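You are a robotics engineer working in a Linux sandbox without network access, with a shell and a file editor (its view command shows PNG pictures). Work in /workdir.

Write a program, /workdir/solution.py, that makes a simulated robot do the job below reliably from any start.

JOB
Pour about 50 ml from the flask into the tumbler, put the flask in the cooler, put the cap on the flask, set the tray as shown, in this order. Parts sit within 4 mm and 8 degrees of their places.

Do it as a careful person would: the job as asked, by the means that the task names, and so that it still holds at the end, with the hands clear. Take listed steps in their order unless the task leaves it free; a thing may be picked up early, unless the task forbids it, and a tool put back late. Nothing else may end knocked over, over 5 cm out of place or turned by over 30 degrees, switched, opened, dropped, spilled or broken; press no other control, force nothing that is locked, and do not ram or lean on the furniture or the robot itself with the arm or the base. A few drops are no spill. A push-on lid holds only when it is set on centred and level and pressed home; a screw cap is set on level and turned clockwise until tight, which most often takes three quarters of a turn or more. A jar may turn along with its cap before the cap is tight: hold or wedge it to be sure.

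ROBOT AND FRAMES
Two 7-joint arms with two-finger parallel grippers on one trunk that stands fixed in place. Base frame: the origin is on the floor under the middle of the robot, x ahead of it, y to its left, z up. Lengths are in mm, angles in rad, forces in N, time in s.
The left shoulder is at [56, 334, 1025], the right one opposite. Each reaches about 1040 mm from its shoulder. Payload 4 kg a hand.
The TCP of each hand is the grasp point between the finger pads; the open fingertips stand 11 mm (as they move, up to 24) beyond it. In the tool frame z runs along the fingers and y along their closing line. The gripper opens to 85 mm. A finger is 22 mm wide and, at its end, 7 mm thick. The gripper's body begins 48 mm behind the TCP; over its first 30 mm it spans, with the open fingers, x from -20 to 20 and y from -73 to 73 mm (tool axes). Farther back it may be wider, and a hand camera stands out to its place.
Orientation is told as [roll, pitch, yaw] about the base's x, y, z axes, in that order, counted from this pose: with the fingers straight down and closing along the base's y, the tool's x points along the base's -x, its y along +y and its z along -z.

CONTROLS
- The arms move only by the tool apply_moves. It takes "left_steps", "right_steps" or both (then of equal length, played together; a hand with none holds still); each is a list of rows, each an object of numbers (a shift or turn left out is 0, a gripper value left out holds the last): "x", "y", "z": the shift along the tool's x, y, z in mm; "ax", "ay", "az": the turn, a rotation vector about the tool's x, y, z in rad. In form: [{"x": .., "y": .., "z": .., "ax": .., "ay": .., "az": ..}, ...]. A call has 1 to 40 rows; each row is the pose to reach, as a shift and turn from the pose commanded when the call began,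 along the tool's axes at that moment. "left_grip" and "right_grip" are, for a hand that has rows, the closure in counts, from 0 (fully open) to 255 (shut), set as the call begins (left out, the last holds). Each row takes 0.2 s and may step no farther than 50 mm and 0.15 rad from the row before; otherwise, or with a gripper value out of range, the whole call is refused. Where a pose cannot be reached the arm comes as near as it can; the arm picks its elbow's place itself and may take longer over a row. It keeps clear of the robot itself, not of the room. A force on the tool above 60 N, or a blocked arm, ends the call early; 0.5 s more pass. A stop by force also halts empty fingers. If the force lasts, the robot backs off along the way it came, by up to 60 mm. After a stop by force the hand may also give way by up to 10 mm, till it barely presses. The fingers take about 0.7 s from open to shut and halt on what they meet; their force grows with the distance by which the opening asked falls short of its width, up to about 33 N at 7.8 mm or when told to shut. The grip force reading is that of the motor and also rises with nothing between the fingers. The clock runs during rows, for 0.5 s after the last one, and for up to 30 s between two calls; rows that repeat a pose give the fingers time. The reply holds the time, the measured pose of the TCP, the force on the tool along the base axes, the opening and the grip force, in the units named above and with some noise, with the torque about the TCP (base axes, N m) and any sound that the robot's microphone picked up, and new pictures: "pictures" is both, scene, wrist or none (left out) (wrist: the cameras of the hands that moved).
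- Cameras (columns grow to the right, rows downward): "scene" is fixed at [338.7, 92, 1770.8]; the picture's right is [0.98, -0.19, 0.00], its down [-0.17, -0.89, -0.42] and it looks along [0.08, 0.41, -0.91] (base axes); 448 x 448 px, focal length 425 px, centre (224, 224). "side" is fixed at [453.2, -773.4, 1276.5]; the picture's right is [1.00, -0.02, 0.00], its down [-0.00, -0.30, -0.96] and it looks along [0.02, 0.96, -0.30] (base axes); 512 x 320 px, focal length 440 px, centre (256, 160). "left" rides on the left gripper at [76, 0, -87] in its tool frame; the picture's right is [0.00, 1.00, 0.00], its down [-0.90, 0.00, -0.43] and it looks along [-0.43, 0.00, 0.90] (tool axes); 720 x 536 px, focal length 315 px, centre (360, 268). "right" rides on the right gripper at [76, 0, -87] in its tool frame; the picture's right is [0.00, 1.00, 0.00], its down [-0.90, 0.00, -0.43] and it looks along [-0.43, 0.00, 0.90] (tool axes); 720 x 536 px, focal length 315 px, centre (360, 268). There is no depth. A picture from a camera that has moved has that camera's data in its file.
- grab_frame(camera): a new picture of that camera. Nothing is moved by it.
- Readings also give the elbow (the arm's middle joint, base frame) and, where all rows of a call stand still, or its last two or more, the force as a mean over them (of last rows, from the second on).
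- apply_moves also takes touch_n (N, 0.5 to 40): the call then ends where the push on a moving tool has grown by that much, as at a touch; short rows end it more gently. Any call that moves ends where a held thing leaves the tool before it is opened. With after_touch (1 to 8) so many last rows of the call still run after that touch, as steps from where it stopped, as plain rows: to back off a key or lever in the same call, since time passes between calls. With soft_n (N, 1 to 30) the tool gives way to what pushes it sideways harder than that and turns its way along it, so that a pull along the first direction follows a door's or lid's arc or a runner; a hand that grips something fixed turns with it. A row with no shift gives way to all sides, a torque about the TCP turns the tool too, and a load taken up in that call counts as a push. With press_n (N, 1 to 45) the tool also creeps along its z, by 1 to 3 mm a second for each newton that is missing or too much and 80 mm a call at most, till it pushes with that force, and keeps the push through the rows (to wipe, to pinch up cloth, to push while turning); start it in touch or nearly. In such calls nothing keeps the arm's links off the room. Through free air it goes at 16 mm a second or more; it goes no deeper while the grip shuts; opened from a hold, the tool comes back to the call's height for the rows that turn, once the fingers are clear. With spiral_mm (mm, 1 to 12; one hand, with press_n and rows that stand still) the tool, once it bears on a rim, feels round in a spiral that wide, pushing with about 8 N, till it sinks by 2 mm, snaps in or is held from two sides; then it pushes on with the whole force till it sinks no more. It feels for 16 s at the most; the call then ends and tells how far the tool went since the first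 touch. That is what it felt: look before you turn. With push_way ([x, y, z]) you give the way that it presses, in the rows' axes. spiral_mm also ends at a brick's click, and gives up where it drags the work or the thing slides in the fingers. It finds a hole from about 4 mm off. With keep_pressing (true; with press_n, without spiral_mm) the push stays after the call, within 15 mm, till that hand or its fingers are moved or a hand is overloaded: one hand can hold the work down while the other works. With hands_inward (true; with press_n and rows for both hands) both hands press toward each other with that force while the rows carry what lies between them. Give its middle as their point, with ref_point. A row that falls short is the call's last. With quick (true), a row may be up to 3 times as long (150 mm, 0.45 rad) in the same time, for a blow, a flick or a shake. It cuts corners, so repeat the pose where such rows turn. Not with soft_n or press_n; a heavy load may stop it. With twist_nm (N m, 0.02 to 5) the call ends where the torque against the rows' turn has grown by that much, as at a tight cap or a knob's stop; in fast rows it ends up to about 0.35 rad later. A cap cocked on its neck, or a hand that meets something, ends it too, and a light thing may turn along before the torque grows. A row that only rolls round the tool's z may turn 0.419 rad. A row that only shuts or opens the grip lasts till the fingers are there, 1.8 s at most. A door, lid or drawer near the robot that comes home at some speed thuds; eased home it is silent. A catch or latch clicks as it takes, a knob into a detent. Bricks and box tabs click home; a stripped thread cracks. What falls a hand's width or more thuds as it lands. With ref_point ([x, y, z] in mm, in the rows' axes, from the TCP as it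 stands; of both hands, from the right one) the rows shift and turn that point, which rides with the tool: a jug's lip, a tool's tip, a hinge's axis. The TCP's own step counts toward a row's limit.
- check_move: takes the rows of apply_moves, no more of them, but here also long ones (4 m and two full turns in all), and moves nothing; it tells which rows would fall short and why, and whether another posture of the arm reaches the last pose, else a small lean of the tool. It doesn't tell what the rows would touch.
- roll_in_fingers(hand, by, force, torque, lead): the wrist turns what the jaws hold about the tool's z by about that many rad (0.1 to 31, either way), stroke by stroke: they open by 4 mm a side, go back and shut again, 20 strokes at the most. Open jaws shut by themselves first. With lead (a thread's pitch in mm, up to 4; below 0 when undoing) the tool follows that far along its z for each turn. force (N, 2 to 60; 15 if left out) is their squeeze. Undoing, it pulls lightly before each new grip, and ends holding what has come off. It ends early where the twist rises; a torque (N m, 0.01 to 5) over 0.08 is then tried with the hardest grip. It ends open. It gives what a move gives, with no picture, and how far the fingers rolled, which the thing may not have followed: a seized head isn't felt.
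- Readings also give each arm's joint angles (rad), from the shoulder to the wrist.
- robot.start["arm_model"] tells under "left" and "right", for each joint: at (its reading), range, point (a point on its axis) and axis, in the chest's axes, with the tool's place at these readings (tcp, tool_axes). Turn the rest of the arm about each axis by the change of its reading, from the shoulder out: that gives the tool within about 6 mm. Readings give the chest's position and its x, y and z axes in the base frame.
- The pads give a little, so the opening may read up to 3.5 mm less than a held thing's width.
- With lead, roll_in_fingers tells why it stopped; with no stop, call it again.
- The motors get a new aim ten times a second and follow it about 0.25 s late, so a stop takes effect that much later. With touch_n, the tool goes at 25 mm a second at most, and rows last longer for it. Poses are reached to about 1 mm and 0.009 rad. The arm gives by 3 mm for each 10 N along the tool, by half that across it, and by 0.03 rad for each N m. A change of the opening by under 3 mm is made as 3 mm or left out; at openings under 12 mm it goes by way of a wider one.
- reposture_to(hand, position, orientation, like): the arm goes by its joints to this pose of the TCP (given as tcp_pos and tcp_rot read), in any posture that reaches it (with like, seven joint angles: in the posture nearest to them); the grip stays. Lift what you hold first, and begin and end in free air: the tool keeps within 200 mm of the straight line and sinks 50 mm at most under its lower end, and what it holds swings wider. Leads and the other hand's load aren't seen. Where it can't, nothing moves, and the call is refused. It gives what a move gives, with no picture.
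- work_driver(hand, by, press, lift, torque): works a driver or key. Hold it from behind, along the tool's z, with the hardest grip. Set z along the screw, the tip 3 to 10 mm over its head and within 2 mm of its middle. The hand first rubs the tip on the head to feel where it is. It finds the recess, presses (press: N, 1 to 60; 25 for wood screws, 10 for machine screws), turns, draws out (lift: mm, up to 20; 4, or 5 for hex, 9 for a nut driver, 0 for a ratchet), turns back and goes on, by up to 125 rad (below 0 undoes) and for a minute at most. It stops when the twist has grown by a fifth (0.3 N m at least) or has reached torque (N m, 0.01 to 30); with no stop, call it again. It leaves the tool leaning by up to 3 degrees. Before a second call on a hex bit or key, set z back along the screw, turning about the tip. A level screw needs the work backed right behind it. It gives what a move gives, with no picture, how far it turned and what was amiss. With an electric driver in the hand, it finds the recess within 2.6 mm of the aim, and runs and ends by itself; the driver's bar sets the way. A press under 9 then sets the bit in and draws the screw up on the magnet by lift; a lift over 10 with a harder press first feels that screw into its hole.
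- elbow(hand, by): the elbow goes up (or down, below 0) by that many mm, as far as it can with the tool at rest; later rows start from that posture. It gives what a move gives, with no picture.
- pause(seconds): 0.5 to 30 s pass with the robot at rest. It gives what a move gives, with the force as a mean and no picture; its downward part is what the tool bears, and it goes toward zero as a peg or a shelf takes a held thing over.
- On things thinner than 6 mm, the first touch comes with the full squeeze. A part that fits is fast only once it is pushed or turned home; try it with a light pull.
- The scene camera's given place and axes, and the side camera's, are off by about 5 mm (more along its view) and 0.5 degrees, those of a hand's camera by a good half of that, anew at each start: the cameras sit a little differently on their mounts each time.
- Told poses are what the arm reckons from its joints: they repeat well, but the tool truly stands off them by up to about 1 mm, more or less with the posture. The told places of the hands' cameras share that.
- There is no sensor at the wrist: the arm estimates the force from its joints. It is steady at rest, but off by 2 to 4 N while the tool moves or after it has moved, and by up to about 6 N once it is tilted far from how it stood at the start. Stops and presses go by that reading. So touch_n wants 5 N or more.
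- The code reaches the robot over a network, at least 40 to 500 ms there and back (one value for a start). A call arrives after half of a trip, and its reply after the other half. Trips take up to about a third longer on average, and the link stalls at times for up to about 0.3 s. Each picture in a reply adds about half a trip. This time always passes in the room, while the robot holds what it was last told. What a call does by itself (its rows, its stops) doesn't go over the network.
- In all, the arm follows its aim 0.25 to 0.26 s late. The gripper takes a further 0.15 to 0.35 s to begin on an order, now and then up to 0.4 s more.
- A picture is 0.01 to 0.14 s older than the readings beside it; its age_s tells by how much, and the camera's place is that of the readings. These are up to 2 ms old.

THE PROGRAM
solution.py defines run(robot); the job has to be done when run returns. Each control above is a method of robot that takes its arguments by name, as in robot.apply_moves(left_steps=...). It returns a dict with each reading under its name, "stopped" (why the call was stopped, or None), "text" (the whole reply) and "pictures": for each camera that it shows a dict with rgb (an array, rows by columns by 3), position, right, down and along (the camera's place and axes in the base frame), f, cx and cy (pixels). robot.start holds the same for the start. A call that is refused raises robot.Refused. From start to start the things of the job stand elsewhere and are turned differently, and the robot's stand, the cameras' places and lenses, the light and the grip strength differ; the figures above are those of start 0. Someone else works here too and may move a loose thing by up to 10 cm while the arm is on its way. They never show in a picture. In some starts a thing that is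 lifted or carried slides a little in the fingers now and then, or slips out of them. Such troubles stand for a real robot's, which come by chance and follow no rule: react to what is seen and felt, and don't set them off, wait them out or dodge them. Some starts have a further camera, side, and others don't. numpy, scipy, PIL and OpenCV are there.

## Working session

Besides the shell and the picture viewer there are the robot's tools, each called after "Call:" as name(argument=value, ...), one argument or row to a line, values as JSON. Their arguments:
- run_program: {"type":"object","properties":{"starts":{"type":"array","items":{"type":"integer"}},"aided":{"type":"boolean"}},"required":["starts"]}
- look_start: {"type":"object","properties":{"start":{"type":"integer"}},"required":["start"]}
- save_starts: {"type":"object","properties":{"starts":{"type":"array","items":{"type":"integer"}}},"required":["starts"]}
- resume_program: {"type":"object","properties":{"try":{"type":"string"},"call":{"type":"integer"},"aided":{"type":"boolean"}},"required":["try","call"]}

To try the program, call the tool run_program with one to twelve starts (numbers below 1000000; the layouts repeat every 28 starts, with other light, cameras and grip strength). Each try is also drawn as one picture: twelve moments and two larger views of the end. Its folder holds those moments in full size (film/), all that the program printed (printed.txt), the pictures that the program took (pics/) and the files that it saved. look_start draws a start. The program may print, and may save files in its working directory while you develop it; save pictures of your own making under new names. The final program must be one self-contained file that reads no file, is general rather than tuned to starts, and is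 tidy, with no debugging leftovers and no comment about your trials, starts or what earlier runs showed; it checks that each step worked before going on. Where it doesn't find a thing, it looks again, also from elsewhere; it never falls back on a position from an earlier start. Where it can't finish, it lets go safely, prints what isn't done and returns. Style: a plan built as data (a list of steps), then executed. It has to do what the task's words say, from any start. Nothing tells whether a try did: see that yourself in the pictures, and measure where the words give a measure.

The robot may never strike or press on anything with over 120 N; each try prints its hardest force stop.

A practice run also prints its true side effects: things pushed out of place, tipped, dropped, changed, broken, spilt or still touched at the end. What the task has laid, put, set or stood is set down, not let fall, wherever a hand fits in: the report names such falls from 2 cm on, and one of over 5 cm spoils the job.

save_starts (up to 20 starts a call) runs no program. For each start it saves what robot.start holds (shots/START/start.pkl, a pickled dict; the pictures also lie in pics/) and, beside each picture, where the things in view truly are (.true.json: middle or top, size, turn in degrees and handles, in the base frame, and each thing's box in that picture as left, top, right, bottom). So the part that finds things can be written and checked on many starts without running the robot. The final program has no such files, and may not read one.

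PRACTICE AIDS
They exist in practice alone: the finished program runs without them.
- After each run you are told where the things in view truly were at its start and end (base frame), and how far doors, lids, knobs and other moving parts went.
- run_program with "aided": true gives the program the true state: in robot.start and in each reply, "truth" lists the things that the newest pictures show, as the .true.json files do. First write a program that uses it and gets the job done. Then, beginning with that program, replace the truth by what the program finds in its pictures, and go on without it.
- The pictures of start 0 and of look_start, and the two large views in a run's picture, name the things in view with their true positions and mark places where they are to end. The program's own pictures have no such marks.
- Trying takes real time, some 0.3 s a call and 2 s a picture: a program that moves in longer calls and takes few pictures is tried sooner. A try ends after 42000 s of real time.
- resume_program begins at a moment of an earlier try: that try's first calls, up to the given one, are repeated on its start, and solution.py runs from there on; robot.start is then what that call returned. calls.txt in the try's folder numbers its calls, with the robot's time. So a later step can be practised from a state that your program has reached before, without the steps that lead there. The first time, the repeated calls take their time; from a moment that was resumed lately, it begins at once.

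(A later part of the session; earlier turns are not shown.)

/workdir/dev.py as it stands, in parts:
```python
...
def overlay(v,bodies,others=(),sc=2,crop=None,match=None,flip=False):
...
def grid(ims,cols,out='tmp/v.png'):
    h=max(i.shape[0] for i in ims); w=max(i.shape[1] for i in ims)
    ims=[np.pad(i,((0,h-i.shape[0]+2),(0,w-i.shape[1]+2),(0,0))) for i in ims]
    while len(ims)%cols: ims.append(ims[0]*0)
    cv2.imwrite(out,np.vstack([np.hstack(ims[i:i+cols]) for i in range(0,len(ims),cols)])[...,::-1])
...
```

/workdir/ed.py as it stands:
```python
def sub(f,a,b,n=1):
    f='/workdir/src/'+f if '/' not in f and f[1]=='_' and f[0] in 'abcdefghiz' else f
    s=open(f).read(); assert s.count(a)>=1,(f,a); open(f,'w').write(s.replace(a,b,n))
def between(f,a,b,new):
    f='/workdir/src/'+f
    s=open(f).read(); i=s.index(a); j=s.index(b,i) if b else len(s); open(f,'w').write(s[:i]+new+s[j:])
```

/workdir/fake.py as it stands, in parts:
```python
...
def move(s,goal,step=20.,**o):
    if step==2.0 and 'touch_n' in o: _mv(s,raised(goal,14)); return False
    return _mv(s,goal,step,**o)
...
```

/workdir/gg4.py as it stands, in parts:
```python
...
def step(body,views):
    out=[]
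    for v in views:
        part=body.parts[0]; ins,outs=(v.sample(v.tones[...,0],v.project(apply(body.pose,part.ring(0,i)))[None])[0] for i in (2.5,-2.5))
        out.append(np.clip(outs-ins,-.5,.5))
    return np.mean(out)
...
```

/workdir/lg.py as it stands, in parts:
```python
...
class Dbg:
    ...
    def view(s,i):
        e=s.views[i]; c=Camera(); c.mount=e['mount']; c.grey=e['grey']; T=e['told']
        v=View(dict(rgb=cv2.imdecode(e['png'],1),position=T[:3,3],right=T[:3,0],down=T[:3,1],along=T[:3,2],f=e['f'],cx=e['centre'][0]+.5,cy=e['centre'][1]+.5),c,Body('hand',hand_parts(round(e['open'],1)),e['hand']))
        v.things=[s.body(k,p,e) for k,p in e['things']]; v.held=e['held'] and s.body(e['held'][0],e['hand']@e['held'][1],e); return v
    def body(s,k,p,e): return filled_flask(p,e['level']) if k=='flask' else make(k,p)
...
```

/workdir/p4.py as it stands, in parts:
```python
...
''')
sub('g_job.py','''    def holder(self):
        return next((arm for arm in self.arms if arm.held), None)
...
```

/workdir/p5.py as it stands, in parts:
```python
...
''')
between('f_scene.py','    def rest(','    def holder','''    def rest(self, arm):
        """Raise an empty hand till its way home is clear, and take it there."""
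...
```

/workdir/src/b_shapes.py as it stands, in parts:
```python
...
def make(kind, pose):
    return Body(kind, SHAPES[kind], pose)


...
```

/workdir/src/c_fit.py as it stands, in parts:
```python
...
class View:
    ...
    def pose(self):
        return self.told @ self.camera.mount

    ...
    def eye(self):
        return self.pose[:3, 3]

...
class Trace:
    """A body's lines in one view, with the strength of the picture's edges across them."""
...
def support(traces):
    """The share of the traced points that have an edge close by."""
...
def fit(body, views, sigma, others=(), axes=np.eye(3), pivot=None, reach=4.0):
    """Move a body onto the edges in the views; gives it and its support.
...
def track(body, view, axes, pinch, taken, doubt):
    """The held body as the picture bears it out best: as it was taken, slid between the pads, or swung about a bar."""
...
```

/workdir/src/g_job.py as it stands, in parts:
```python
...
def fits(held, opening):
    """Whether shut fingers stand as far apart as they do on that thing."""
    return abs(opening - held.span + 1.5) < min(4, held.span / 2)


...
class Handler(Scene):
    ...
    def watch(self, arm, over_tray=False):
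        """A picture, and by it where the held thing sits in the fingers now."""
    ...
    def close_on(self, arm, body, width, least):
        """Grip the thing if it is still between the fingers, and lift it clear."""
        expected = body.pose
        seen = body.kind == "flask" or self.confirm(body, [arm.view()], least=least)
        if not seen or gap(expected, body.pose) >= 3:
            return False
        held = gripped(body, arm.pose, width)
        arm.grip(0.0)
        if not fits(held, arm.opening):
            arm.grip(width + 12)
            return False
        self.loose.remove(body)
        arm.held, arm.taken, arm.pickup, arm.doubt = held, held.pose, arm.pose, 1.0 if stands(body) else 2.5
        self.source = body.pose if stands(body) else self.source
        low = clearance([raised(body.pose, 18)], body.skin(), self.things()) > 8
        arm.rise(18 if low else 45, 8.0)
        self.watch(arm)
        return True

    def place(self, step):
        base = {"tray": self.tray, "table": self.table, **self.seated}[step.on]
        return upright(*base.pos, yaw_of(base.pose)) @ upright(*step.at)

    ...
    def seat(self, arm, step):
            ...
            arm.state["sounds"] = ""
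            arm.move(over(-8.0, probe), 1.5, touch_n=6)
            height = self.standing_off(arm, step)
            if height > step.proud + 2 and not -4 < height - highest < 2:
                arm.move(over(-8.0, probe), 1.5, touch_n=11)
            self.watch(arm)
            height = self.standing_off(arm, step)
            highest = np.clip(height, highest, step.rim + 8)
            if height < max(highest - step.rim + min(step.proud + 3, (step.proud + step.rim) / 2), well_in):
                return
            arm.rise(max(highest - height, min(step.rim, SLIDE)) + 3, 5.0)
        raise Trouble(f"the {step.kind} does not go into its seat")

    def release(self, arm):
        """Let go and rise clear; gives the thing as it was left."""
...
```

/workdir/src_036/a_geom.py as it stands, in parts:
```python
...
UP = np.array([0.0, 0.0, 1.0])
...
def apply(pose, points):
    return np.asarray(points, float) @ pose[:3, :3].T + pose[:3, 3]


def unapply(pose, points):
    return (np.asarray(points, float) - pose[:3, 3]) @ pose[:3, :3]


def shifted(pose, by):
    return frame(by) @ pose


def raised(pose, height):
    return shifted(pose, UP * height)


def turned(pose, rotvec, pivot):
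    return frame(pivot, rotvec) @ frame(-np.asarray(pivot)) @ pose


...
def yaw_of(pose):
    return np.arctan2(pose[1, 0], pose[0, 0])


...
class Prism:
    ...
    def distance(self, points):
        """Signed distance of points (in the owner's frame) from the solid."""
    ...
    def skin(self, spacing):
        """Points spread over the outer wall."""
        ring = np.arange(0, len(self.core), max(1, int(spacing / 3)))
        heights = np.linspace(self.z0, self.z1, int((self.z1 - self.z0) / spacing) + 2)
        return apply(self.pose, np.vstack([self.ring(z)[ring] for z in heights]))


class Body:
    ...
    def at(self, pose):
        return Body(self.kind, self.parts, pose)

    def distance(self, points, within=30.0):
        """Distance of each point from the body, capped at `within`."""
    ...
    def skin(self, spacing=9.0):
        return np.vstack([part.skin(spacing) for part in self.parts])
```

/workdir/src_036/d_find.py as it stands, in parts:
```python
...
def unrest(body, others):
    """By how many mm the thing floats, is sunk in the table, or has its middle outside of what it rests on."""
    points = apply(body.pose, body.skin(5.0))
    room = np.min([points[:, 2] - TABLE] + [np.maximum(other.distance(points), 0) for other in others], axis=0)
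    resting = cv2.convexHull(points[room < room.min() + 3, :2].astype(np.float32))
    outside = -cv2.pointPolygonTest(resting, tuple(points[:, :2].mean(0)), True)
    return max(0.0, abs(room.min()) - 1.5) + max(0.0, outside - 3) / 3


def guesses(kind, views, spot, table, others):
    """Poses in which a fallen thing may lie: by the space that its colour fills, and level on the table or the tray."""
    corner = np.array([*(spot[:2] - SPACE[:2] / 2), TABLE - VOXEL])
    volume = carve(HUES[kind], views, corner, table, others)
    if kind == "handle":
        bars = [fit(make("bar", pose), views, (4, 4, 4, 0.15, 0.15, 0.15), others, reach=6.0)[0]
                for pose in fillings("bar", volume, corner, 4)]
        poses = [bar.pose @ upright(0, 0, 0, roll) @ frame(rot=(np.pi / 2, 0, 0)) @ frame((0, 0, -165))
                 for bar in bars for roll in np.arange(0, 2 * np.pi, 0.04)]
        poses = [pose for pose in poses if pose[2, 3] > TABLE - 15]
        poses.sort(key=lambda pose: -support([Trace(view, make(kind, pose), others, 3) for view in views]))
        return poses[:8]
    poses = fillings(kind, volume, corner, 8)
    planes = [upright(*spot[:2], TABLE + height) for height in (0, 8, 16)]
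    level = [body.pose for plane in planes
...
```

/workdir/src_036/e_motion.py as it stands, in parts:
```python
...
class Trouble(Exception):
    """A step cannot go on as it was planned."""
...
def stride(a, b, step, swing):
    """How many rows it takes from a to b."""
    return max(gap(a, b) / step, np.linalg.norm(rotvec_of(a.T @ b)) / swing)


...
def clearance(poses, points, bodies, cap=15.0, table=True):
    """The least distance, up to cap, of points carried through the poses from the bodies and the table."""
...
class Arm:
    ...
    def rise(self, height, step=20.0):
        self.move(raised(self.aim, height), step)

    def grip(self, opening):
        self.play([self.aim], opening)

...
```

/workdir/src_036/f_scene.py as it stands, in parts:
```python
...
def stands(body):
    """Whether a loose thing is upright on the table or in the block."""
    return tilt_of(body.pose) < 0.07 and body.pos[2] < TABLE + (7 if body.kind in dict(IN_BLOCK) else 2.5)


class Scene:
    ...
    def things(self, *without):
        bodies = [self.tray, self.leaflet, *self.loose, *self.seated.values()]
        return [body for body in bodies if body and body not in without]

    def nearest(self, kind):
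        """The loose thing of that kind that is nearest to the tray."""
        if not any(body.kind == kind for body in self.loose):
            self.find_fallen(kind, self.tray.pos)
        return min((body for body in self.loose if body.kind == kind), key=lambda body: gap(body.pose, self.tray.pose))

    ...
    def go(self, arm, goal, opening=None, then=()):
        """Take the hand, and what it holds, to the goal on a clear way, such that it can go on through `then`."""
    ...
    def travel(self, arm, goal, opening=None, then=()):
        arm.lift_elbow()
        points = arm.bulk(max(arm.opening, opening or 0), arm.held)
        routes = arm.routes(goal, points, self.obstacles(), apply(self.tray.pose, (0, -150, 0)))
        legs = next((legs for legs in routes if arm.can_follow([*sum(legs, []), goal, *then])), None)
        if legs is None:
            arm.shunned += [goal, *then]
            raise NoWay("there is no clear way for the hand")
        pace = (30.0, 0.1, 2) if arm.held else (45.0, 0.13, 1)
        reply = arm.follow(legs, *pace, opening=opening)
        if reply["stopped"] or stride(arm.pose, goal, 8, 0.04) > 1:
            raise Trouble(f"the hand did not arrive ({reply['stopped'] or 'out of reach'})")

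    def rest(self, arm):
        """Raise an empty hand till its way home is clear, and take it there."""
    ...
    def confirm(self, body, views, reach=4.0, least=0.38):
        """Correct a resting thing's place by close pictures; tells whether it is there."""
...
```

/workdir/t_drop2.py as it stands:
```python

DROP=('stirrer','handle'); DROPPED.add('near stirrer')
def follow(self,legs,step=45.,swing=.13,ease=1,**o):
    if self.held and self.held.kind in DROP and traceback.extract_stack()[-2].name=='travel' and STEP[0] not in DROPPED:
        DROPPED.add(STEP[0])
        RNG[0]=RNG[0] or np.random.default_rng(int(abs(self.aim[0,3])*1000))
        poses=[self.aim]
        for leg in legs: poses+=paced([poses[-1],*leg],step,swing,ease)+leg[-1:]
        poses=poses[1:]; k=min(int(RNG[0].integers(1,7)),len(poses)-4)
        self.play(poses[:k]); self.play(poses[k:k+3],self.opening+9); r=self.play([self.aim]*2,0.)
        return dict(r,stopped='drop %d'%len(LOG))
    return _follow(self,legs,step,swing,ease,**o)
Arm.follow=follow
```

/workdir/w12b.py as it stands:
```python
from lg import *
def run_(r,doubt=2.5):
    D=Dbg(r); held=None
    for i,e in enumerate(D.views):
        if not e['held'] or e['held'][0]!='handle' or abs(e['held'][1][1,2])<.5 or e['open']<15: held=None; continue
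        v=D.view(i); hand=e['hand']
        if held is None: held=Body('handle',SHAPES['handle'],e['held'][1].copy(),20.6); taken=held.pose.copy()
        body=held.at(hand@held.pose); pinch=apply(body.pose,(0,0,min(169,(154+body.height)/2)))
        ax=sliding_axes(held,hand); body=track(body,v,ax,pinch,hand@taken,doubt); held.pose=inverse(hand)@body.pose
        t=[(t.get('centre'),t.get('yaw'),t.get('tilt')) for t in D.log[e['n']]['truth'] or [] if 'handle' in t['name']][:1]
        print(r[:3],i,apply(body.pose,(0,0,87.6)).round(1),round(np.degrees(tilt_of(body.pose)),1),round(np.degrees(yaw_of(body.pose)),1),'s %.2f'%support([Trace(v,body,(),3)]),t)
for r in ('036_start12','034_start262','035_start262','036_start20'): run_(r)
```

```bash
cd /workdir; python - <<'E'
from ed import *
between('c_fit.py','def track(body','def track_flask','''def track(body, view, axes, pinch, taken, doubt):
    """The held body as the picture bears it out best: as it was taken, slid between the pads, or swung about a bar.

    Where the handle lies across the fingers, its swing shows at one foot alone.
    """
    steady, slid = doubt * np.array([0.6, 0.4, 0.3, 0.006, 0.012, 0.006]), (1.5, 0.5, 4, 0.012, 0.05, 0.012)
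    guesses = [(taken, steady, 2.0 * doubt, 0.0), (body.pose, slid, 9.0, 0.12),
               (shifted(body.pose, -10 * axes[:, 2]), slid, 9.0, 0.27)]
    across = abs(axes[:, 1] @ body.pose[:3, 2]) > 0.5
    if across:
        guesses = [(turned(taken, axes[:, 0] * swing, pinch), (1.5, 0.5, 0.7, 0.01, 0.002, 0.004), 3.0, 0.1 * abs(swing) ** 0.2)
                   for swing in np.arange(-7, 8) * 0.03] + guesses[1:]
    elif body.kind == "handle":
        guesses += [(turned(body.pose, axes[:, 0] * swing, pinch), (1, 0.5, 1, 0.012, 0.02, 0.008), 3.0, 0.07)
                    for swing in np.arange(-7, 8) * 0.03]
    choices = [(0.3, body)]
    for start, sigma, reach, handicap in guesses:
        found, backing = fit(body.at(start), [view], sigma, (), axes, pinch, reach)
        if across:
            backing += 0.5 * support([Trace(view, make("feet", found.pose), (), 3)])
        choices.append((backing - handicap, found))
    return max(choices, key=first)[1]


''')
E
python w12b.py
```

```text
036 155 [ 676.3 -337.9  766.8] 88.4 177.9 s 0.38 [([676.0, -340.0, 766.0], -180.0, 88)]
036 156 [645.7 -30.6 873.9] 3.8 96.3 s 0.50 [([645.0, -31.0, 873.0], 96.0, 4)]
036 157 [646.9 -29.8 858.5] 3.9 95.6 s 0.58 [([647.0, -29.0, 858.0], 97.0, 4)]
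036 158 [647.8 -31.3 854.7] 3.7 95.2 s 0.57 [([648.0, -30.0, 854.0], 97.0, 4)]
036 159 [646.9 -31.1 872.7] 3.6 94.9 s 0.59 [([647.0, -30.0, 872.0], 97.0, 4)]
036 160 [647.  -30.3 855. ] 4.2 94.9 s 0.60 [([647.0, -29.0, 854.0], 96.0, 4)]
036 161 [646.9 -29.5 872.7] 4.3 94.8 s 0.60 [([647.0, -28.0, 872.0], 96.0, 4)]
036 162 [649.  -29.4 854.9] 3.5 96.9 s 0.54 [([649.0, -30.0, 854.0], 97.0, 3)]
036 163 [648.2 -23.3 873.7] 7.6 96.9 s 0.51 [([648.0, -24.0, 872.0], 96.0, 6)]
036 164 [647.2 -26.2 837.2] 7.6 94.5 s 0.65 [([647.0, -25.0, 836.0], 96.0, 7)]
034 10 [629.1 301.3 808.7] 94.7 4.1 s 0.59 [([630.0, 301.0, 808.0], -170.0, 94)]
034 11 [618.8 -44.2 874.7] 0.7 90.3 s 0.64 [([620.0, -45.0, 874.0], -92.0, 0)]
034 12 [619.3 -44.2 857.6] 0.3 90.9 s 0.65 [([621.0, -45.0, 857.0], -91.0, 0)]
034 13 [618.5 -43.  837.9] 0.2 91.9 s 0.61 [([620.0, -45.0, 837.0], -91.0, 0)]
035 29 [ 553.1 -342.7  767.5] 89.2 -151.0 s 0.63 [([554.0, -342.0, 767.0], -31.0, 88)]
035 30 [618.4 -44.6 874.9] 0.5 89.4 s 0.59 [([620.0, -45.0, 875.0], -92.0, 1)]
035 31 [619.8 -44.5 857.3] 0.5 89.3 s 0.53 [([621.0, -45.0, 857.0], -92.0, 1)]
035 32 [619.8 -43.8 852.9] 0.2 89.7 s 0.56 [([621.0, -44.0, 853.0], -92.0, 1)]
035 33 [620.1 -51.4 871. ] 0.6 95.4 s 0.66 [([621.0, -45.0, 871.0], -92.0, 1)]
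035 34 [620.2 -44.1 836.9] 0.6 89.8 s 0.54 [([621.0, -45.0, 837.0], -90.0, 1)]
036 133 [617.9 111.7 808.1] 89.8 56.1 s 0.66 [([618.0, 112.0, 807.0], -122.0, 89)]
036 134 [631.4 -96.7 874.8] 0.4 90.7 s 0.59 [([632.0, -97.0, 874.0], -89.0, 1)]
036 135 [631.2 -96.8 858. ] 0.3 90.7 s 0.60 [([632.0, -97.0, 857.0], -89.0, 0)]
036 136 [630.9 -96.2 837.7] 0.2 90.7 s 0.59 [([631.0, -96.0, 837.0], -90.0, 0)]
```

```bash
cd /workdir; python - <<'E'
from ed import *
between('c_fit.py','def track(body','def track_flask','''def track(body, view, axes, pinch, taken, doubt):
    """The held body as the picture bears it out best: as it was taken, slid between the pads, or swung about a bar.

    Where the handle's legs stand out sideways from the fingers, its swing shows at one foot alone.
    """
    steady, slid = doubt * np.array([0.6, 0.4, 0.3, 0.006, 0.012, 0.006]), (1.5, 0.5, 4, 0.012, 0.05, 0.012)
    guesses = [(taken, steady, 2.0 * doubt, 0.0), (body.pose, slid, 9.0, 0.12),
               (shifted(body.pose, -10 * axes[:, 2]), slid, 9.0, 0.27)]
    swings = [turned(np.eye(4), axes[:, 0] * angle, pinch) for angle in np.arange(-7, 8) * 0.03]
    sideways = abs(axes[:, 1] @ body.pose[:3, 2]) > 0.5
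    if sideways:
        sigma = (1.5, 0.5, 1, 0.01, 0.002, 0.004)
        guesses = [(swing @ taken, sigma, 3.0, 0.06) for swing in swings] + [(taken, sigma, 3.0, 0.0)]
    elif body.kind == "handle":
        guesses += [(swing @ body.pose, (1, 0.5, 1, 0.012, 0.02, 0.008), 3.0, 0.07) for swing in swings]
    choices = [(0.3, body)]
    for start, sigma, reach, handicap in guesses:
        found, backing = fit(body.at(start), [view], sigma, (), axes, pinch, reach)
        if sideways:
            backing += 0.5 * support([Trace(view, make("feet", found.pose), (), 3)])
        choices.append((backing - handicap, found))
    return max(choices, key=first)[1]


''')
sub('g_job.py','''            if height < max(highest - step.rim + min(step.proud + 3, (step.proud + step.rim) / 2), well_in):
                return
''','''            beside = np.linalg.norm((apply(arm.pose, arm.held.pos) - self.place(step)[:3, 3])[:2]) > 9
            deep = max(highest - step.rim + min(step.proud + 3, (step.proud + step.rim) / 2), well_in)
            if height < deep and not beside:
                return
''')
sub('g_job.py','''        arm.grip(0.0)
        self.go(arm, poses[1], then=poses[:1])
        met''','''        arm.grip(0.0)
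        if arm.opening > 3:
            arm.grip(60.0)
            return False
        self.go(arm, poses[1], then=poses[:1])
        met''')
sub('g_job.py','''        low = clearance([raised(body.pose, 18)], body.skin(), self.things()) > 8
        arm.rise(18 if low else 45, 8.0)
        self.watch(arm)
        return True
''','''        points = apply(body.pose, body.skin(5.0))
        in_hole = points[self.nearest("block").distance(points) < -3]
        if len(in_hole) and not stands(body):
            self.work_loose(arm, body, in_hole.mean(0))
        else:
            low = clearance([raised(body.pose, 18)], body.skin(), self.things()) > 8
            arm.rise(18 if low else 45, 8.0)
            self.watch(arm)
        return True

    def work_loose(self, arm, body, pivot):
        """Right a thing that leans in a hole of the block and draw it out; let go again if the block comes along."""
        righted = turned(np.eye(4), np.cross(body.pose[:3, 2], UP), pivot)
        feet = apply(body.pose, body.skin()[body.skin()[:, 2] < 1])
        arm.move(raised(righted @ arm.aim, (feet - apply(righted, feet))[:, 2].max()), 1.5)
        arm.rise(35, 4.0)
        if not self.confirm(self.nearest("block"), [self.watch(arm)], 8.0):
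            arm.move(arm.pickup, 3.0, touch_n=6)
            self.loose.append(self.release(arm))
            raise Trouble(f"the block has moved with the {body.kind}")
''')
sub('f_scene.py','''        if reply["stopped"] or stride(arm.pose, goal, 8, 0.04) > 1:
            raise''','''        if reply["stopped"] or stride(arm.pose, goal, 8, 0.04) > 1:
            if not arm.held or fits(arm.held, arm.opening):
                arm.shunned += [goal, *then]
            raise''')
E
python w12b.py
```

```text
036 155 [ 676.4 -337.9  763.4] 87.4 177.6 s 0.39 [([676.0, -340.0, 766.0], -180.0, 88)]
036 156 [645.7 -30.5 873.4] 3.7 96.3 s 0.47 [([645.0, -31.0, 873.0], 96.0, 4)]
036 157 [647.  -28.3 858.4] 4.0 96.9 s 0.52 [([647.0, -29.0, 858.0], 97.0, 4)]
036 158 [648.8 -30.  854.4] 3.8 96.9 s 0.38 [([648.0, -30.0, 854.0], 97.0, 4)]
036 159 [646.9 -29.1 872.5] 3.6 96.9 s 0.50 [([647.0, -30.0, 872.0], 97.0, 4)]
036 160 [652.6 -33.9 854.9] 0.4 96.4 s 0.41 [([647.0, -29.0, 854.0], 96.0, 4)]
036 161 [646.5 -20.8 873.4] 9.1 96.4 s 0.43 [([647.0, -28.0, 872.0], 96.0, 4)]
036 162 [649.  -29.4 854.7] 3.6 96.9 s 0.52 [([649.0, -30.0, 854.0], 97.0, 3)]
036 163 [648.3 -23.2 873.7] 7.6 96.9 s 0.50 [([648.0, -24.0, 872.0], 96.0, 6)]
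036 164 [647.3 -23.9 836.3] 7.3 96.4 s 0.48 [([647.0, -25.0, 836.0], 96.0, 7)]
034 10 [629.2 301.3 808.5] 95.1 2.3 s 0.60 [([630.0, 301.0, 808.0], -170.0, 94)]
034 11 [618.7 -44.  874.8] 0.5 90.3 s 0.65 [([620.0, -45.0, 874.0], -92.0, 0)]
034 12 [619.2 -43.9 857.7] 0.1 90.9 s 0.67 [([621.0, -45.0, 857.0], -91.0, 0)]
034 13 [619.2 -43.8 837.8] 0.4 90.9 s 0.57 [([620.0, -45.0, 837.0], -91.0, 0)]
035 29 [ 553.1 -342.8  767.6] 89.1 -154.4 s 0.63 [([554.0, -342.0, 767.0], -31.0, 88)]
035 30 [618.5 -44.8 874.9] 0.5 89.4 s 0.60 [([620.0, -45.0, 875.0], -92.0, 1)]
035 31 [619.5 -43.9 857.4] 0.6 89.3 s 0.56 [([621.0, -45.0, 857.0], -92.0, 1)]
035 32 [619.8 -43.8 852.9] 0.2 89.7 s 0.55 [([621.0, -44.0, 853.0], -92.0, 1)]
035 33 [619.4 -43.7 871.1] 1.0 89.7 s 0.55 [([621.0, -45.0, 871.0], -92.0, 1)]
035 34 [620.3 -44.1 836.9] 0.6 89.8 s 0.54 [([621.0, -45.0, 837.0], -90.0, 1)]
036 133 [617.9 111.7 808.2] 89.8 56.0 s 0.66 [([618.0, 112.0, 807.0], -122.0, 89)]
036 134 [631.4 -96.8 874.8] 0.3 90.7 s 0.59 [([632.0, -97.0, 874.0], -89.0, 1)]
036 135 [631.2 -96.9 857.9] 0.3 90.7 s 0.60 [([632.0, -97.0, 857.0], -89.0, 0)]
036 136 [630.9 -96.2 837.8] 0.2 90.7 s 0.59 [([631.0, -96.0, 837.0], -90.0, 0)]
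```

```bash
cd /workdir; python - <<'E'
from ed import *
sub('c_fit.py','''        sigma = (1.5, 0.5, 1, 0.01, 0.002, 0.004)
        guesses = [(swing @ taken, sigma, 3.0, 0.06) for swing in swings] + [(taken, sigma, 3.0, 0.0)]
''','''        sigma = (2.5, 0.5, 1, 0.01, 0.002, 0.004)
        guesses = [(swing @ body.pose, sigma, 4.0, 0.06) for swing in swings] + [(body.pose, sigma, 6.0, 0.0)]
''')
E
python w12b.py
```

```text
036 155 [ 676.2 -339.2  766.1] 88.0 177.7 s 0.54 [([676.0, -340.0, 766.0], -180.0, 88)]
036 156 [645.4 -30.9 874.2] 4.5 96.3 s 0.54 [([645.0, -31.0, 873.0], 96.0, 4)]
036 157 [646.9 -28.9 858.6] 4.5 96.9 s 0.52 [([647.0, -29.0, 858.0], 97.0, 4)]
036 158 [647.6 -29.7 854.8] 4.1 96.9 s 0.52 [([648.0, -30.0, 854.0], 97.0, 4)]
036 159 [646.7 -29.4 872.6] 3.8 96.9 s 0.51 [([647.0, -30.0, 872.0], 97.0, 4)]
036 160 [646.7 -28.8 855. ] 4.4 96.4 s 0.56 [([647.0, -29.0, 854.0], 96.0, 4)]
036 161 [646.8 -27.8 872.7] 4.2 96.4 s 0.51 [([647.0, -28.0, 872.0], 96.0, 4)]
036 162 [648.9 -29.5 855.1] 3.6 96.9 s 0.56 [([649.0, -30.0, 854.0], 97.0, 3)]
036 163 [647.7 -22.8 873.6] 7.3 96.9 s 0.54 [([648.0, -24.0, 872.0], 96.0, 6)]
036 164 [646.7 -23.8 837. ] 7.5 96.3 s 0.53 [([647.0, -25.0, 836.0], 96.0, 7)]
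034 10 [629.2 301.3 808.5] 95.1 2.2 s 0.60 [([630.0, 301.0, 808.0], -170.0, 94)]
034 11 [619.  -44.7 874.3] 0.9 90.4 s 0.63 [([620.0, -45.0, 874.0], -92.0, 0)]
034 12 [619.4 -44.6 857.4] 0.5 90.9 s 0.62 [([621.0, -45.0, 857.0], -91.0, 0)]
034 13 [619.1 -43.5 837.8] 0.3 90.9 s 0.61 [([620.0, -45.0, 837.0], -91.0, 0)]
035 29 [ 553.1 -342.7  767.5] 89.1 -153.3 s 0.63 [([554.0, -342.0, 767.0], -31.0, 88)]
035 30 [618.1 -43.7 874.8] 0.7 89.4 s 0.59 [([620.0, -45.0, 875.0], -92.0, 1)]
035 31 [619.4 -43.5 857.2] 0.6 89.3 s 0.57 [([621.0, -45.0, 857.0], -92.0, 1)]
035 32 [619.  -42.3 853.3] 0.3 89.7 s 0.59 [([621.0, -44.0, 853.0], -92.0, 1)]
035 33 [618.5 -42.3 871.5] 1.2 89.7 s 0.59 [([621.0, -45.0, 871.0], -92.0, 1)]
035 34 [619.5 -42.3 837. ] 0.8 89.9 s 0.54 [([621.0, -45.0, 837.0], -90.0, 1)]
036 133 [618.  111.8 808.3] 89.8 56.0 s 0.66 [([618.0, 112.0, 807.0], -122.0, 89)]
036 134 [631.4 -96.5 874.8] 0.4 90.7 s 0.59 [([632.0, -97.0, 874.0], -89.0, 1)]
036 135 [631.4 -97.3 857.9] 0.1 90.7 s 0.60 [([632.0, -97.0, 857.0], -89.0, 0)]
036 136 [631.5 -96.5 837.7] 0.2 90.7 s 0.57 [([631.0, -96.0, 837.0], -90.0, 0)]
```

```bash
cd /workdir; python - <<'E'
from ed import *
sub('f_scene.py','''            if not arm.held or fits(arm.held, arm.opening):
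                arm.shunned += [goal, *then]
''','''            arm.shunned += [] if arm.held else [goal, *then]
''')
E
awk 'length>120{print FILENAME": "FNR}' src/*.py; cat src/*.py t_dbg.py t_run.py t_drop.py t_drop2.py > solution.py; python -c "import solution"
```

```text
(no output)
```

Call:
run_program(
  starts=[0,12,14,3,17,22],
  aided=true,
)

```text
start 0: the program ran to its end; ended at 3615 s after 1503 calls; force stops 0; side effects: dt handle on the floor; picture: runs/037_start0/film.png
truly, at the start (base frame, mm): flask middle [547.0, 230.0, 809.0], turned 73.0 degrees; tumbler middle [662.0, 232.0, 774.0], turned -140.0 degrees; cooler top [548.0, 475.0, 748.0], turned 133.0 degrees; bamboo drinks tray middle [483.0, 486.0, 760.0], turned -47.0 degrees; wooden saucer middle [249.0, 579.0, 748.0], turned 128.0 degrees; wooden saucer middle [309.0, 650.0, 748.0], turned 89.0 degrees; blue tea cup middle [444.0, 840.0, 774.0], turned 106.0 degrees; drink stirrer middle [214.0, 678.0, 799.0], turned -45.0 degrees; drink stirrer middle [248.0, 711.0, 799.0], turned -45.0 degrees; smoked plum pot middle [615.0, 304.0, 758.0], turned 141.0 degrees; toothpick pot middle [739.0, 219.0, 769.0], turned 117.0 degrees; wooden pot lid middle [814.0, 419.0, 755.0], turned -99.0 degrees; carrying handle middle [203.0, 723.0, 833.0], turned -45.0 degrees; drilled block middle [216.0, 710.0, 756.0], turned 45.0 degrees; cap middle [477.0, 299.0, 748.0], turned -175.0 degrees; folded blue t-shirt middle [-71.0, 757.0, 770.0], turned -44.0 degrees
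truly, at the end (base frame, mm): flask middle [551.0, 477.0, 817.0], turned 134.0 degrees; tumbler middle [385.0, 531.0, 794.0], turned -98.0 degrees; cooler top [548.0, 475.0, 748.0], turned 133.0 degrees; bamboo drinks tray middle [483.0, 487.0, 760.0], turned -47.0 degrees; wooden saucer middle [387.0, 531.0, 756.0], turned 79.0 degrees; wooden saucer middle [447.0, 587.0, 756.0], turned 12.0 degrees; blue tea cup middle [446.0, 586.0, 794.0], turned 11.0 degrees; drink stirrer middle [441.0, 497.0, 802.0], turned 50.0 degrees; drink stirrer middle [476.0, 530.0, 802.0], turned 88.0 degrees; smoked plum pot middle [523.0, 385.0, 766.0], turned 79.0 degrees; toothpick pot middle [597.0, 434.0, 777.0], turned -126.0 degrees; wooden pot lid middle [523.0, 385.0, 793.0], turned -85.0 degrees; carrying handle middle [846.0, 422.0, 8.0], turned 139.0 degrees; cap middle [551.0, 477.0, 881.0], turned -177.0 degrees; leaflet middle [628.0, 635.0, 873.0], turned -45.0 degrees
The tumbler holds about 48 ml.
near saucer: the hand did not arrive (stopped in row 6 (left hand): the held thing left the tool; the commanded pose is now the measured one); trying again
far stirrer: the hand did not arrive (drop 367); trying again
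handle: the hand did not arrive (drop 493); trying again
handle: the handle is not to be seen; trying again
handle: the handle is not to be seen; trying again
handle: the handle is not to be seen; trying again
handle: the handle is not to be seen; trying again
FAILED handle Trouble('the handle is not to be seen') 1494
finding t 24 | juice int 39 | flask in  12 2.7 | cap on th 35 0.0 | far sauce 21 0.2 | near sauc 111 0.3 | cup on th 22 1.5 | tumbler o 21 0.9 | plum pot 21 0.8 | lid on th 27 0.0 | toothpick 21 0.8 | far stirr 95 0.7 | near stir 31 0.2

start 12: the program ran to its end; ended at 1028 s after 543 calls; force stops 0; side effects: none; picture: runs/037_start12/film.png
truly, at the start (base frame, mm): flask middle [678.0, -456.0, 809.0], turned -76.0 degrees; tumbler middle [848.0, -324.0, 774.0], turned 102.0 degrees; cooler top [693.0, -83.0, 748.0], turned 96.0 degrees; bamboo drinks tray middle [648.0, -35.0, 760.0], turned -84.0 degrees; wooden saucer middle [635.0, 171.0, 748.0], turned -177.0 degrees; wooden saucer middle [812.0, 283.0, 748.0], turned 85.0 degrees; blue tea cup middle [771.0, 208.0, 774.0], turned -94.0 degrees; drink stirrer middle [602.0, 244.0, 799.0], turned -94.0 degrees; drink stirrer middle [650.0, 241.0, 799.0], turned -94.0 degrees; smoked plum pot middle [690.0, -247.0, 758.0], turned -142.0 degrees; toothpick pot middle [590.0, -262.0, 769.0], turned 68.0 degrees; wooden pot lid middle [590.0, -337.0, 755.0], turned 62.0 degrees; carrying handle middle [628.0, 283.0, 833.0], turned -94.0 degrees; folded blue t-shirt middle [485.0, 536.0, 770.0], turned -89.0 degrees; folded white t-shirt middle [491.0, 542.0, 750.0], turned -91.0 degrees; pink t-shirt middle [495.0, 807.0, 770.0], its own corners (two of the hem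, then the upper outer ends) [[441.0, 791.0, 741.0], [453.0, 853.0, 741.0], [477.0, 903.0, 741.0], [539.0, 790.0, 741.0]], the middle of its top edge [483.0, 858.0, 773.0], 21% lying open
truly, at the end (base frame, mm): flask middle [693.0, -82.0, 817.0], turned 8.0 degrees; tumbler middle [595.0, 58.0, 794.0], turned 49.0 degrees; cooler top [693.0, -83.0, 748.0], turned 96.0 degrees; bamboo drinks tray middle [648.0, -35.0, 760.0], turned -84.0 degrees; wooden saucer middle [676.0, 66.0, 756.0], turned 101.0 degrees; wooden saucer middle [597.0, 58.0, 756.0], turned 17.0 degrees; blue tea cup middle [674.0, 66.0, 794.0], turned -96.0 degrees; drink stirrer middle [620.0, -1.0, 802.0], turned -24.0 degrees; drink stirrer middle [669.0, 2.0, 802.0], turned -171.0 degrees; smoked plum pot middle [619.0, -138.0, 766.0], turned -90.0 degrees; toothpick pot middle [708.0, -145.0, 777.0], turned 120.0 degrees; wooden pot lid middle [620.0, -138.0, 794.0], turned 70.0 degrees; carrying handle middle [648.0, -35.0, 836.0], turned -84.0 degrees; scrubbing brush middle [465.0, -570.0, 779.0], turned -90.0 degrees; folded blue t-shirt middle [485.0, 536.0, 770.0], turned -89.0 degrees; handle divider middle [610.0, -545.0, 809.0], turned -90.0 degrees
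The tumbler holds about 48 ml.
far stirrer: the hand did not arrive (drop 319); trying again
handle: the hand did not arrive (drop 441); trying again
finding t 37 | juice int 59 | flask in  12 0.4 | cap on th 36 0.0 | far sauce 24 0.6 | near sauc 21 0.7 | cup on th 21 0.7 | tumbler o 24 1.1 | plum pot 21 0.6 | lid on th 27 0.0 | toothpick 21 0.9 | far stirr 104 1.8 | near stir 21 1.2 | handle 112 0.0

start 14: the program ran to its end; ended at 3132 s after 1330 calls; force stops 0; side effects: none; picture: runs/037_start14/film.png
truly, at the start (base frame, mm): flask middle [485.0, -458.0, 809.0], turned -57.0 degrees; tumbler middle [500.0, -348.0, 774.0], turned 91.0 degrees; cooler top [616.0, -209.0, 748.0], turned 91.0 degrees; bamboo drinks tray middle [575.0, -158.0, 760.0], turned -89.0 degrees; wooden saucer middle [473.0, 45.0, 748.0], turned -39.0 degrees; wooden saucer middle [531.0, 273.0, 748.0], turned 69.0 degrees; blue tea cup middle [567.0, 39.0, 774.0], turned 5.0 degrees; drink stirrer middle [542.0, 145.0, 799.0], turned -87.0 degrees; drink stirrer middle [590.0, 147.0, 799.0], turned -87.0 degrees; smoked plum pot middle [751.0, -538.0, 758.0], turned 22.0 degrees; toothpick pot middle [718.0, -459.0, 769.0], turned 15.0 degrees; wooden pot lid middle [691.0, -359.0, 755.0], turned 106.0 degrees; carrying handle middle [564.0, 186.0, 833.0], turned -87.0 degrees; drilled block middle [565.0, 168.0, 756.0], turned 3.0 degrees
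truly, at the end (base frame, mm): flask middle [615.0, -210.0, 817.0], turned -87.0 degrees; tumbler middle [532.0, -61.0, 794.0], turned 123.0 degrees; cooler top [616.0, -209.0, 748.0], turned 91.0 degrees; bamboo drinks tray middle [575.0, -158.0, 760.0], turned -89.0 degrees; wooden saucer middle [615.0, -58.0, 756.0], turned -37.0 degrees; wooden saucer middle [533.0, -61.0, 756.0], turned -1.0 degrees; blue tea cup middle [614.0, -59.0, 794.0], turned 6.0 degrees; drink stirrer middle [598.0, -120.0, 802.0], turned -116.0 degrees; drink stirrer middle [551.0, -124.0, 802.0], turned -64.0 degrees; smoked plum pot middle [537.0, -258.0, 766.0], turned 98.0 degrees; toothpick pot middle [625.0, -272.0, 777.0], turned 92.0 degrees; wooden pot lid middle [537.0, -258.0, 793.0], turned 107.0 degrees; carrying handle middle [588.0, 302.0, 764.0], turned 72.0 degrees; handle divider middle [510.0, -645.0, 809.0], turned -90.0 degrees; folded blue t-shirt middle [385.0, 436.0, 770.0], turned -89.0 degrees; scrubbing brush middle [365.0, -670.0, 779.0], turned -90.0 degrees
The tumbler holds about 47 ml.
far stirrer: the hand did not arrive (drop 297); trying again
handle: the hand did not arrive (drop 431); trying again
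handle: the handle is not to be seen; trying again
handle: the handle is not to be seen; trying again
handle: the handle is not to be seen; trying again
handle: the handle is not to be seen; trying again
FAILED handle Trouble('the handle is not to be seen') 1325
finding t 37 | juice int 40 | flask in  12 2.4 | cap on th 35 0.0 | far sauce 21 0.3 | near sauc 24 0.2 | cup on th 25 0.2 | tumbler o 21 0.4 | plum pot 21 0.3 | lid on th 27 0.0 | toothpick 21 0.2 | far stirr 105 0.7 | near stir 25 1.5

start 3: the program ran to its end; ended at 1437 s after 666 calls; force stops 0; side effects: none; picture: runs/037_start3/film.png
truly, at the start (base frame, mm): flask middle [617.0, -476.0, 809.0], turned -7.0 degrees; tumbler middle [582.0, -298.0, 774.0], turned -170.0 degrees; cooler top [694.0, -131.0, 748.0], turned 99.0 degrees; bamboo drinks tray middle [647.0, -86.0, 760.0], turned -81.0 degrees; wooden saucer middle [588.0, 129.0, 748.0], turned -98.0 degrees; wooden saucer middle [674.0, 129.0, 748.0], turned 91.0 degrees; blue tea cup middle [876.0, 193.0, 774.0], turned 66.0 degrees; drink stirrer middle [642.0, 208.0, 799.0], turned -88.0 degrees; drink stirrer middle [690.0, 210.0, 799.0], turned -88.0 degrees; smoked plum pot middle [642.0, -385.0, 758.0], turned 129.0 degrees; toothpick pot middle [699.0, -286.0, 769.0], turned 66.0 degrees; wooden pot lid middle [821.0, -423.0, 755.0], turned 101.0 degrees; carrying handle middle [665.0, 249.0, 833.0], turned -88.0 degrees; drilled block middle [665.0, 231.0, 756.0], turned 2.0 degrees
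truly, at the end (base frame, mm): flask middle [695.0, -131.0, 817.0], turned 9.0 degrees; tumbler middle [591.0, 4.0, 794.0], turned -132.0 degrees; cooler top [695.0, -131.0, 748.0], turned 99.0 degrees; bamboo drinks tray middle [648.0, -86.0, 760.0], turned -81.0 degrees; wooden saucer middle [592.0, 5.0, 756.0], turned -118.0 degrees; wooden saucer middle [672.0, 17.0, 756.0], turned 26.0 degrees; blue tea cup middle [670.0, 15.0, 794.0], turned 110.0 degrees; drink stirrer middle [666.0, -45.0, 802.0], turned 170.0 degrees; drink stirrer middle [617.0, -52.0, 802.0], turned 174.0 degrees; smoked plum pot middle [623.0, -190.0, 766.0], turned -162.0 degrees; toothpick pot middle [712.0, -193.0, 777.0], turned 150.0 degrees; wooden pot lid middle [623.0, -190.0, 793.0], turned 81.0 degrees; carrying handle middle [648.0, -86.0, 836.0], turned -81.0 degrees; scrubbing brush middle [465.0, -620.0, 779.0], turned -90.0 degrees; folded blue t-shirt middle [485.0, 486.0, 770.0], turned -89.0 degrees; handle divider middle [610.0, -595.0, 809.0], turned -90.0 degrees
The tumbler holds about 49 ml.
far stirrer: the hand did not arrive (drop 299); trying again
handle: the hand did not arrive (drop 421); trying again
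handle: the handle does not sit in its place; trying again
finding t 38 | juice int 42 | flask in  12 1.4 | cap on th 33 0.0 | far sauce 22 1.1 | near sauc 21 0.5 | cup on th 21 0.9 | tumbler o 25 0.6 | plum pot 21 0.1 | lid on th 27 0.0 | toothpick 21 0.7 | far stirr 104 1.1 | near stir 21 0.4 | handle 255 0.0

start 17: the program ran to its end; ended at 1337 s after 730 calls; force stops 0; side effects: none; picture: runs/037_start17/film.png
truly, at the start (base frame, mm): flask middle [477.0, -480.0, 809.0], turned 125.0 degrees; tumbler middle [587.0, -435.0, 774.0], turned 55.0 degrees; cooler top [641.0, -149.0, 748.0], turned 80.0 degrees; bamboo drinks tray middle [610.0, -91.0, 760.0], turned -100.0 degrees; wooden saucer middle [550.0, 130.0, 748.0], turned -124.0 degrees; wooden saucer middle [663.0, 116.0, 748.0], turned -171.0 degrees; blue tea cup middle [809.0, 203.0, 774.0], turned 12.0 degrees; drink stirrer middle [571.0, 227.0, 799.0], turned -78.0 degrees; drink stirrer middle [618.0, 237.0, 799.0], turned -78.0 degrees; smoked plum pot middle [764.0, -371.0, 758.0], turned -101.0 degrees; toothpick pot middle [518.0, -334.0, 769.0], turned -82.0 degrees; wooden pot lid middle [675.0, -413.0, 755.0], turned 5.0 degrees; carrying handle middle [586.0, 271.0, 833.0], turned -78.0 degrees; handle divider middle [560.0, -595.0, 809.0], turned -90.0 degrees; cap middle [673.0, -294.0, 748.0], turned 156.0 degrees; scrubbing brush middle [415.0, -620.0, 779.0], turned -90.0 degrees
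truly, at the end (base frame, mm): flask middle [643.0, -148.0, 817.0], turned 171.0 degrees; tumbler middle [585.0, 14.0, 794.0], turned 106.0 degrees; cooler top [642.0, -149.0, 748.0], turned 80.0 degrees; bamboo drinks tray middle [611.0, -91.0, 760.0], turned -100.0 degrees; wooden saucer middle [586.0, 13.0, 756.0], turned -162.0 degrees; wooden saucer middle [668.0, -2.0, 756.0], turned 150.0 degrees; blue tea cup middle [668.0, -1.0, 794.0], turned 2.0 degrees; drink stirrer middle [643.0, -57.0, 802.0], turned -92.0 degrees; drink stirrer middle [594.0, -51.0, 802.0], turned -39.0 degrees; smoked plum pot middle [555.0, -181.0, 766.0], turned -52.0 degrees; toothpick pot middle [639.0, -213.0, 777.0], turned -47.0 degrees; wooden pot lid middle [556.0, -181.0, 794.0], turned -4.0 degrees; carrying handle middle [611.0, -91.0, 836.0], turned 80.0 degrees; handle divider middle [560.0, -595.0, 809.0], turned -90.0 degrees; folded blue t-shirt middle [435.0, 486.0, 770.0], turned -89.0 degrees; scrubbing brush middle [415.0, -620.0, 779.0], turned -90.0 degrees
The tumbler holds about 49 ml.
far stirrer: the hand did not arrive (drop 313); trying again
handle: the hand did not arrive (drop 443); trying again
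finding t 40 | juice int 46 | flask in  12 0.8 | cap on th 29 0.0 | far sauce 24 0.5 | near sauc 21 0.7 | cup on th 21 0.4 | tumbler o 25 1.1 | plum pot 33 1.3 | lid on th 27 0.0 | toothpick 22 0.7 | far stirr 105 3.5 | near stir 25 0.9 | handle 296 0.0

start 22: the program ran to its end; ended at 1276 s after 562 calls; force stops 0; side effects: none; picture: runs/037_start22/film.png
truly, at the start (base frame, mm): flask middle [547.0, -299.0, 809.0], turned -22.0 degrees; tumbler middle [724.0, -480.0, 774.0], turned 96.0 degrees; cooler top [624.0, -140.0, 748.0], turned 97.0 degrees; bamboo drinks tray middle [578.0, -93.0, 760.0], turned -83.0 degrees; wooden saucer middle [719.0, 313.0, 748.0], turned 6.0 degrees; wooden saucer middle [631.0, 124.0, 748.0], turned 131.0 degrees; blue tea cup middle [867.0, 173.0, 774.0], turned -46.0 degrees; drink stirrer middle [591.0, 203.0, 799.0], turned -90.0 degrees; drink stirrer middle [639.0, 203.0, 799.0], turned -90.0 degrees; smoked plum pot middle [541.0, -460.0, 758.0], turned 149.0 degrees; toothpick pot middle [654.0, -336.0, 769.0], turned 106.0 degrees; wooden pot lid middle [788.0, -405.0, 755.0], turned -179.0 degrees; carrying handle middle [615.0, 243.0, 833.0], turned -90.0 degrees
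truly, at the end (base frame, mm): flask middle [625.0, -140.0, 817.0], turned -84.0 degrees; tumbler middle [527.0, 0.0, 794.0], turned 148.0 degrees; cooler top [624.0, -140.0, 748.0], turned 97.0 degrees; bamboo drinks tray middle [578.0, -93.0, 760.0], turned -83.0 degrees; wooden saucer middle [527.0, 0.0, 756.0], turned -47.0 degrees; wooden saucer middle [608.0, 10.0, 756.0], turned 123.0 degrees; blue tea cup middle [607.0, 11.0, 794.0], turned -9.0 degrees; drink stirrer middle [597.0, -51.0, 802.0], turned -83.0 degrees; drink stirrer middle [549.0, -59.0, 802.0], turned -38.0 degrees; smoked plum pot middle [551.0, -198.0, 766.0], turned -129.0 degrees; toothpick pot middle [639.0, -202.0, 777.0], turned 143.0 degrees; wooden pot lid middle [551.0, -198.0, 793.0], turned -112.0 degrees; carrying handle middle [578.0, -93.0, 836.0], turned 97.0 degrees; handle divider middle [560.0, -595.0, 809.0], turned -90.0 degrees; scrubbing brush middle [415.0, -620.0, 779.0], turned -90.0 degrees; folded blue t-shirt middle [435.0, 486.0, 770.0], turned -89.0 degrees
The tumbler holds about 47 ml.
far stirrer: the hand did not arrive (drop 338); trying again
handle: the hand did not arrive (drop 460); trying again
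finding t 40 | juice int 72 | flask in  17 0.7 | cap on th 32 0.0 | far sauce 24 0.9 | near sauc 21 0.5 | cup on th 21 0.6 | tumbler o 25 0.9 | plum pot 21 0.5 | lid on th 27 0.0 | toothpick 21 0.6 | far stirr 105 2.6 | near stir 21 0.1 | handle 111 0.0
```

```bash
cd /workdir; cat > w.py <<'E'
from lg import *
def story(r,a,b,name='handle',skip=True):
    D=Dbg(r); last=None
    for e in D.log[a:b]:
        by=[x for x in e['by'] if x not in('play','follow','call','view','<module>')][-2:]
        t=[(t.get('centre'),t.get('yaw'),t.get('tilt')) for t in e['truth'] or [] if t['name'].endswith(name)][:1]
        i=[k for k,v in enumerate(D.views) if v['n']==e['n']]
        new=t and t!=last; last=t or last
        if e['control']=='check_move' or (skip and not new and (e['open']>80 or 'rest' in by)): continue
        print(e['n'],e['arm'][0],'/'.join(by),i or '',e['pose'][:3,3].round(0),'w',e['open'],t if new else '',str(e['extra'] or '')[:40])
if __name__=='__main__': story(sys.argv[1],int(sys.argv[2]),int(sys.argv[3]))
E
python w.py 037_start0 480 620 | cut -c1-170 | head -30; echo; python w.py 037_start14 420 620 | cut -c1-170 | head -30
```

```text
481 l go/travel  [199. 725. 957.] w 32.4  
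482 l fetch/take [122] [199. 725. 957.] w 32.4  
483 l take/move  [199. 725. 958.] w 32.4  
484 l take/move  [199. 725. 923.] w 32.4  
485 l take/close_on [123] [199. 725. 923.] w 32.4  
486 l close_on/grip  [199. 726. 923.] w 20.8 [([202.0, 723.0, 833.0], -46.0, 0)] 
487 l rise/move  [200. 726. 968.] w 20.8 [([203.0, 723.0, 878.0], -46.0, 0)] 
488 l close_on/watch [124] [200. 726. 968.] w 20.8  
490 l go/travel  [ 200.  726. 1030.] w 20.8 [([203.0, 724.0, 940.0], -46.0, 0)] 
491 l go/travel  [ 221.  707. 1030.] w 29.6 [([225.0, 438.0, 741.0], 30.0, 145)] 
492 l go/travel  [ 221.  707. 1030.] w 0.0 [([846.0, 420.0, 41.0], -44.0, 113)] {'heard': 'thud, thud, thud'}
493 l empty_hand/grip  [ 221.  707. 1030.] w 0.0 [([846.0, 422.0, 8.0], 139.0, 88)] 
494 l rise/move  [ 221.  707. 1090.] w 0.0  

420 r fetch/take [107] [560. 182. 957.] w 32.3 [([563.0, 186.0, 833.0], -87.0, 0)] 
421 r take/move  [560. 184. 958.] w 32.3  
422 r take/move  [560. 184. 922.] w 32.3  
423 r take/close_on [108] [560. 184. 922.] w 32.3  
424 r close_on/grip  [560. 184. 923.] w 20.7 [([563.0, 187.0, 833.0], -87.0, 1)] 
425 r rise/move  [560. 184. 968.] w 20.7 [([564.0, 187.0, 878.0], -87.0, 1)] 
426 r close_on/watch [109] [560. 184. 968.] w 20.7  
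428 r go/travel  [560. 184. 974.] w 20.7 [([563.0, 187.0, 885.0], -87.0, 1)] 
429 r go/travel  [ 560.  184. 1023.] w 29.2 [([600.0, 312.0, 790.0], 38.0, 113)] 
430 r go/travel  [ 560.  184. 1023.] w 0.0 [([588.0, 302.0, 764.0], 72.0, 100)] 
431 r empty_hand/grip  [ 560.  184. 1023.] w 0.0  
432 r rise/move  [ 561.  184. 1083.] w 0.0  
```

```bash
cd /workdir; cat > w14.py <<'E'
from lg import *
D=Dbg('037_start14'); T=D.views[110]['table']; print(unapply(T,(588,302,764)), T[:3,3], np.degrees(yaw_of(T)))
grid([overlay(D.view(i),[],sc=.7) for i in range(110,114)],2)
for i in range(110,114): print(i,D.views[i]['n'],D.views[i]['side'],D.views[i]['by'])
E
python w14.py; sed -n '430,440p' runs/037_start14/calls.txt | cut -c1-150
```

```text
[-439.41  -43.45   23.47] [ 630.56 -137.47  740.01] -90.11462832430529
110 437 left ['find_fallen', 'look_round', 'look']
111 440 left ['find_fallen', 'look_round', 'look']
112 443 left ['find_fallen', 'look_round', 'look']
113 446 left ['find_fallen', 'look_round', 'look']
430 774.4 s apply_moves
431 776.0 s apply_moves
432 776.8 s apply_moves
433 778.5 s apply_moves
434 781.7 s reposture_to
435 784.0 s reposture_to
436 784.1 s check_move
437 787.1 s apply_moves
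438 787.2 s grab_frame
439 787.4 s check_move
440 790.6 s apply_moves
```

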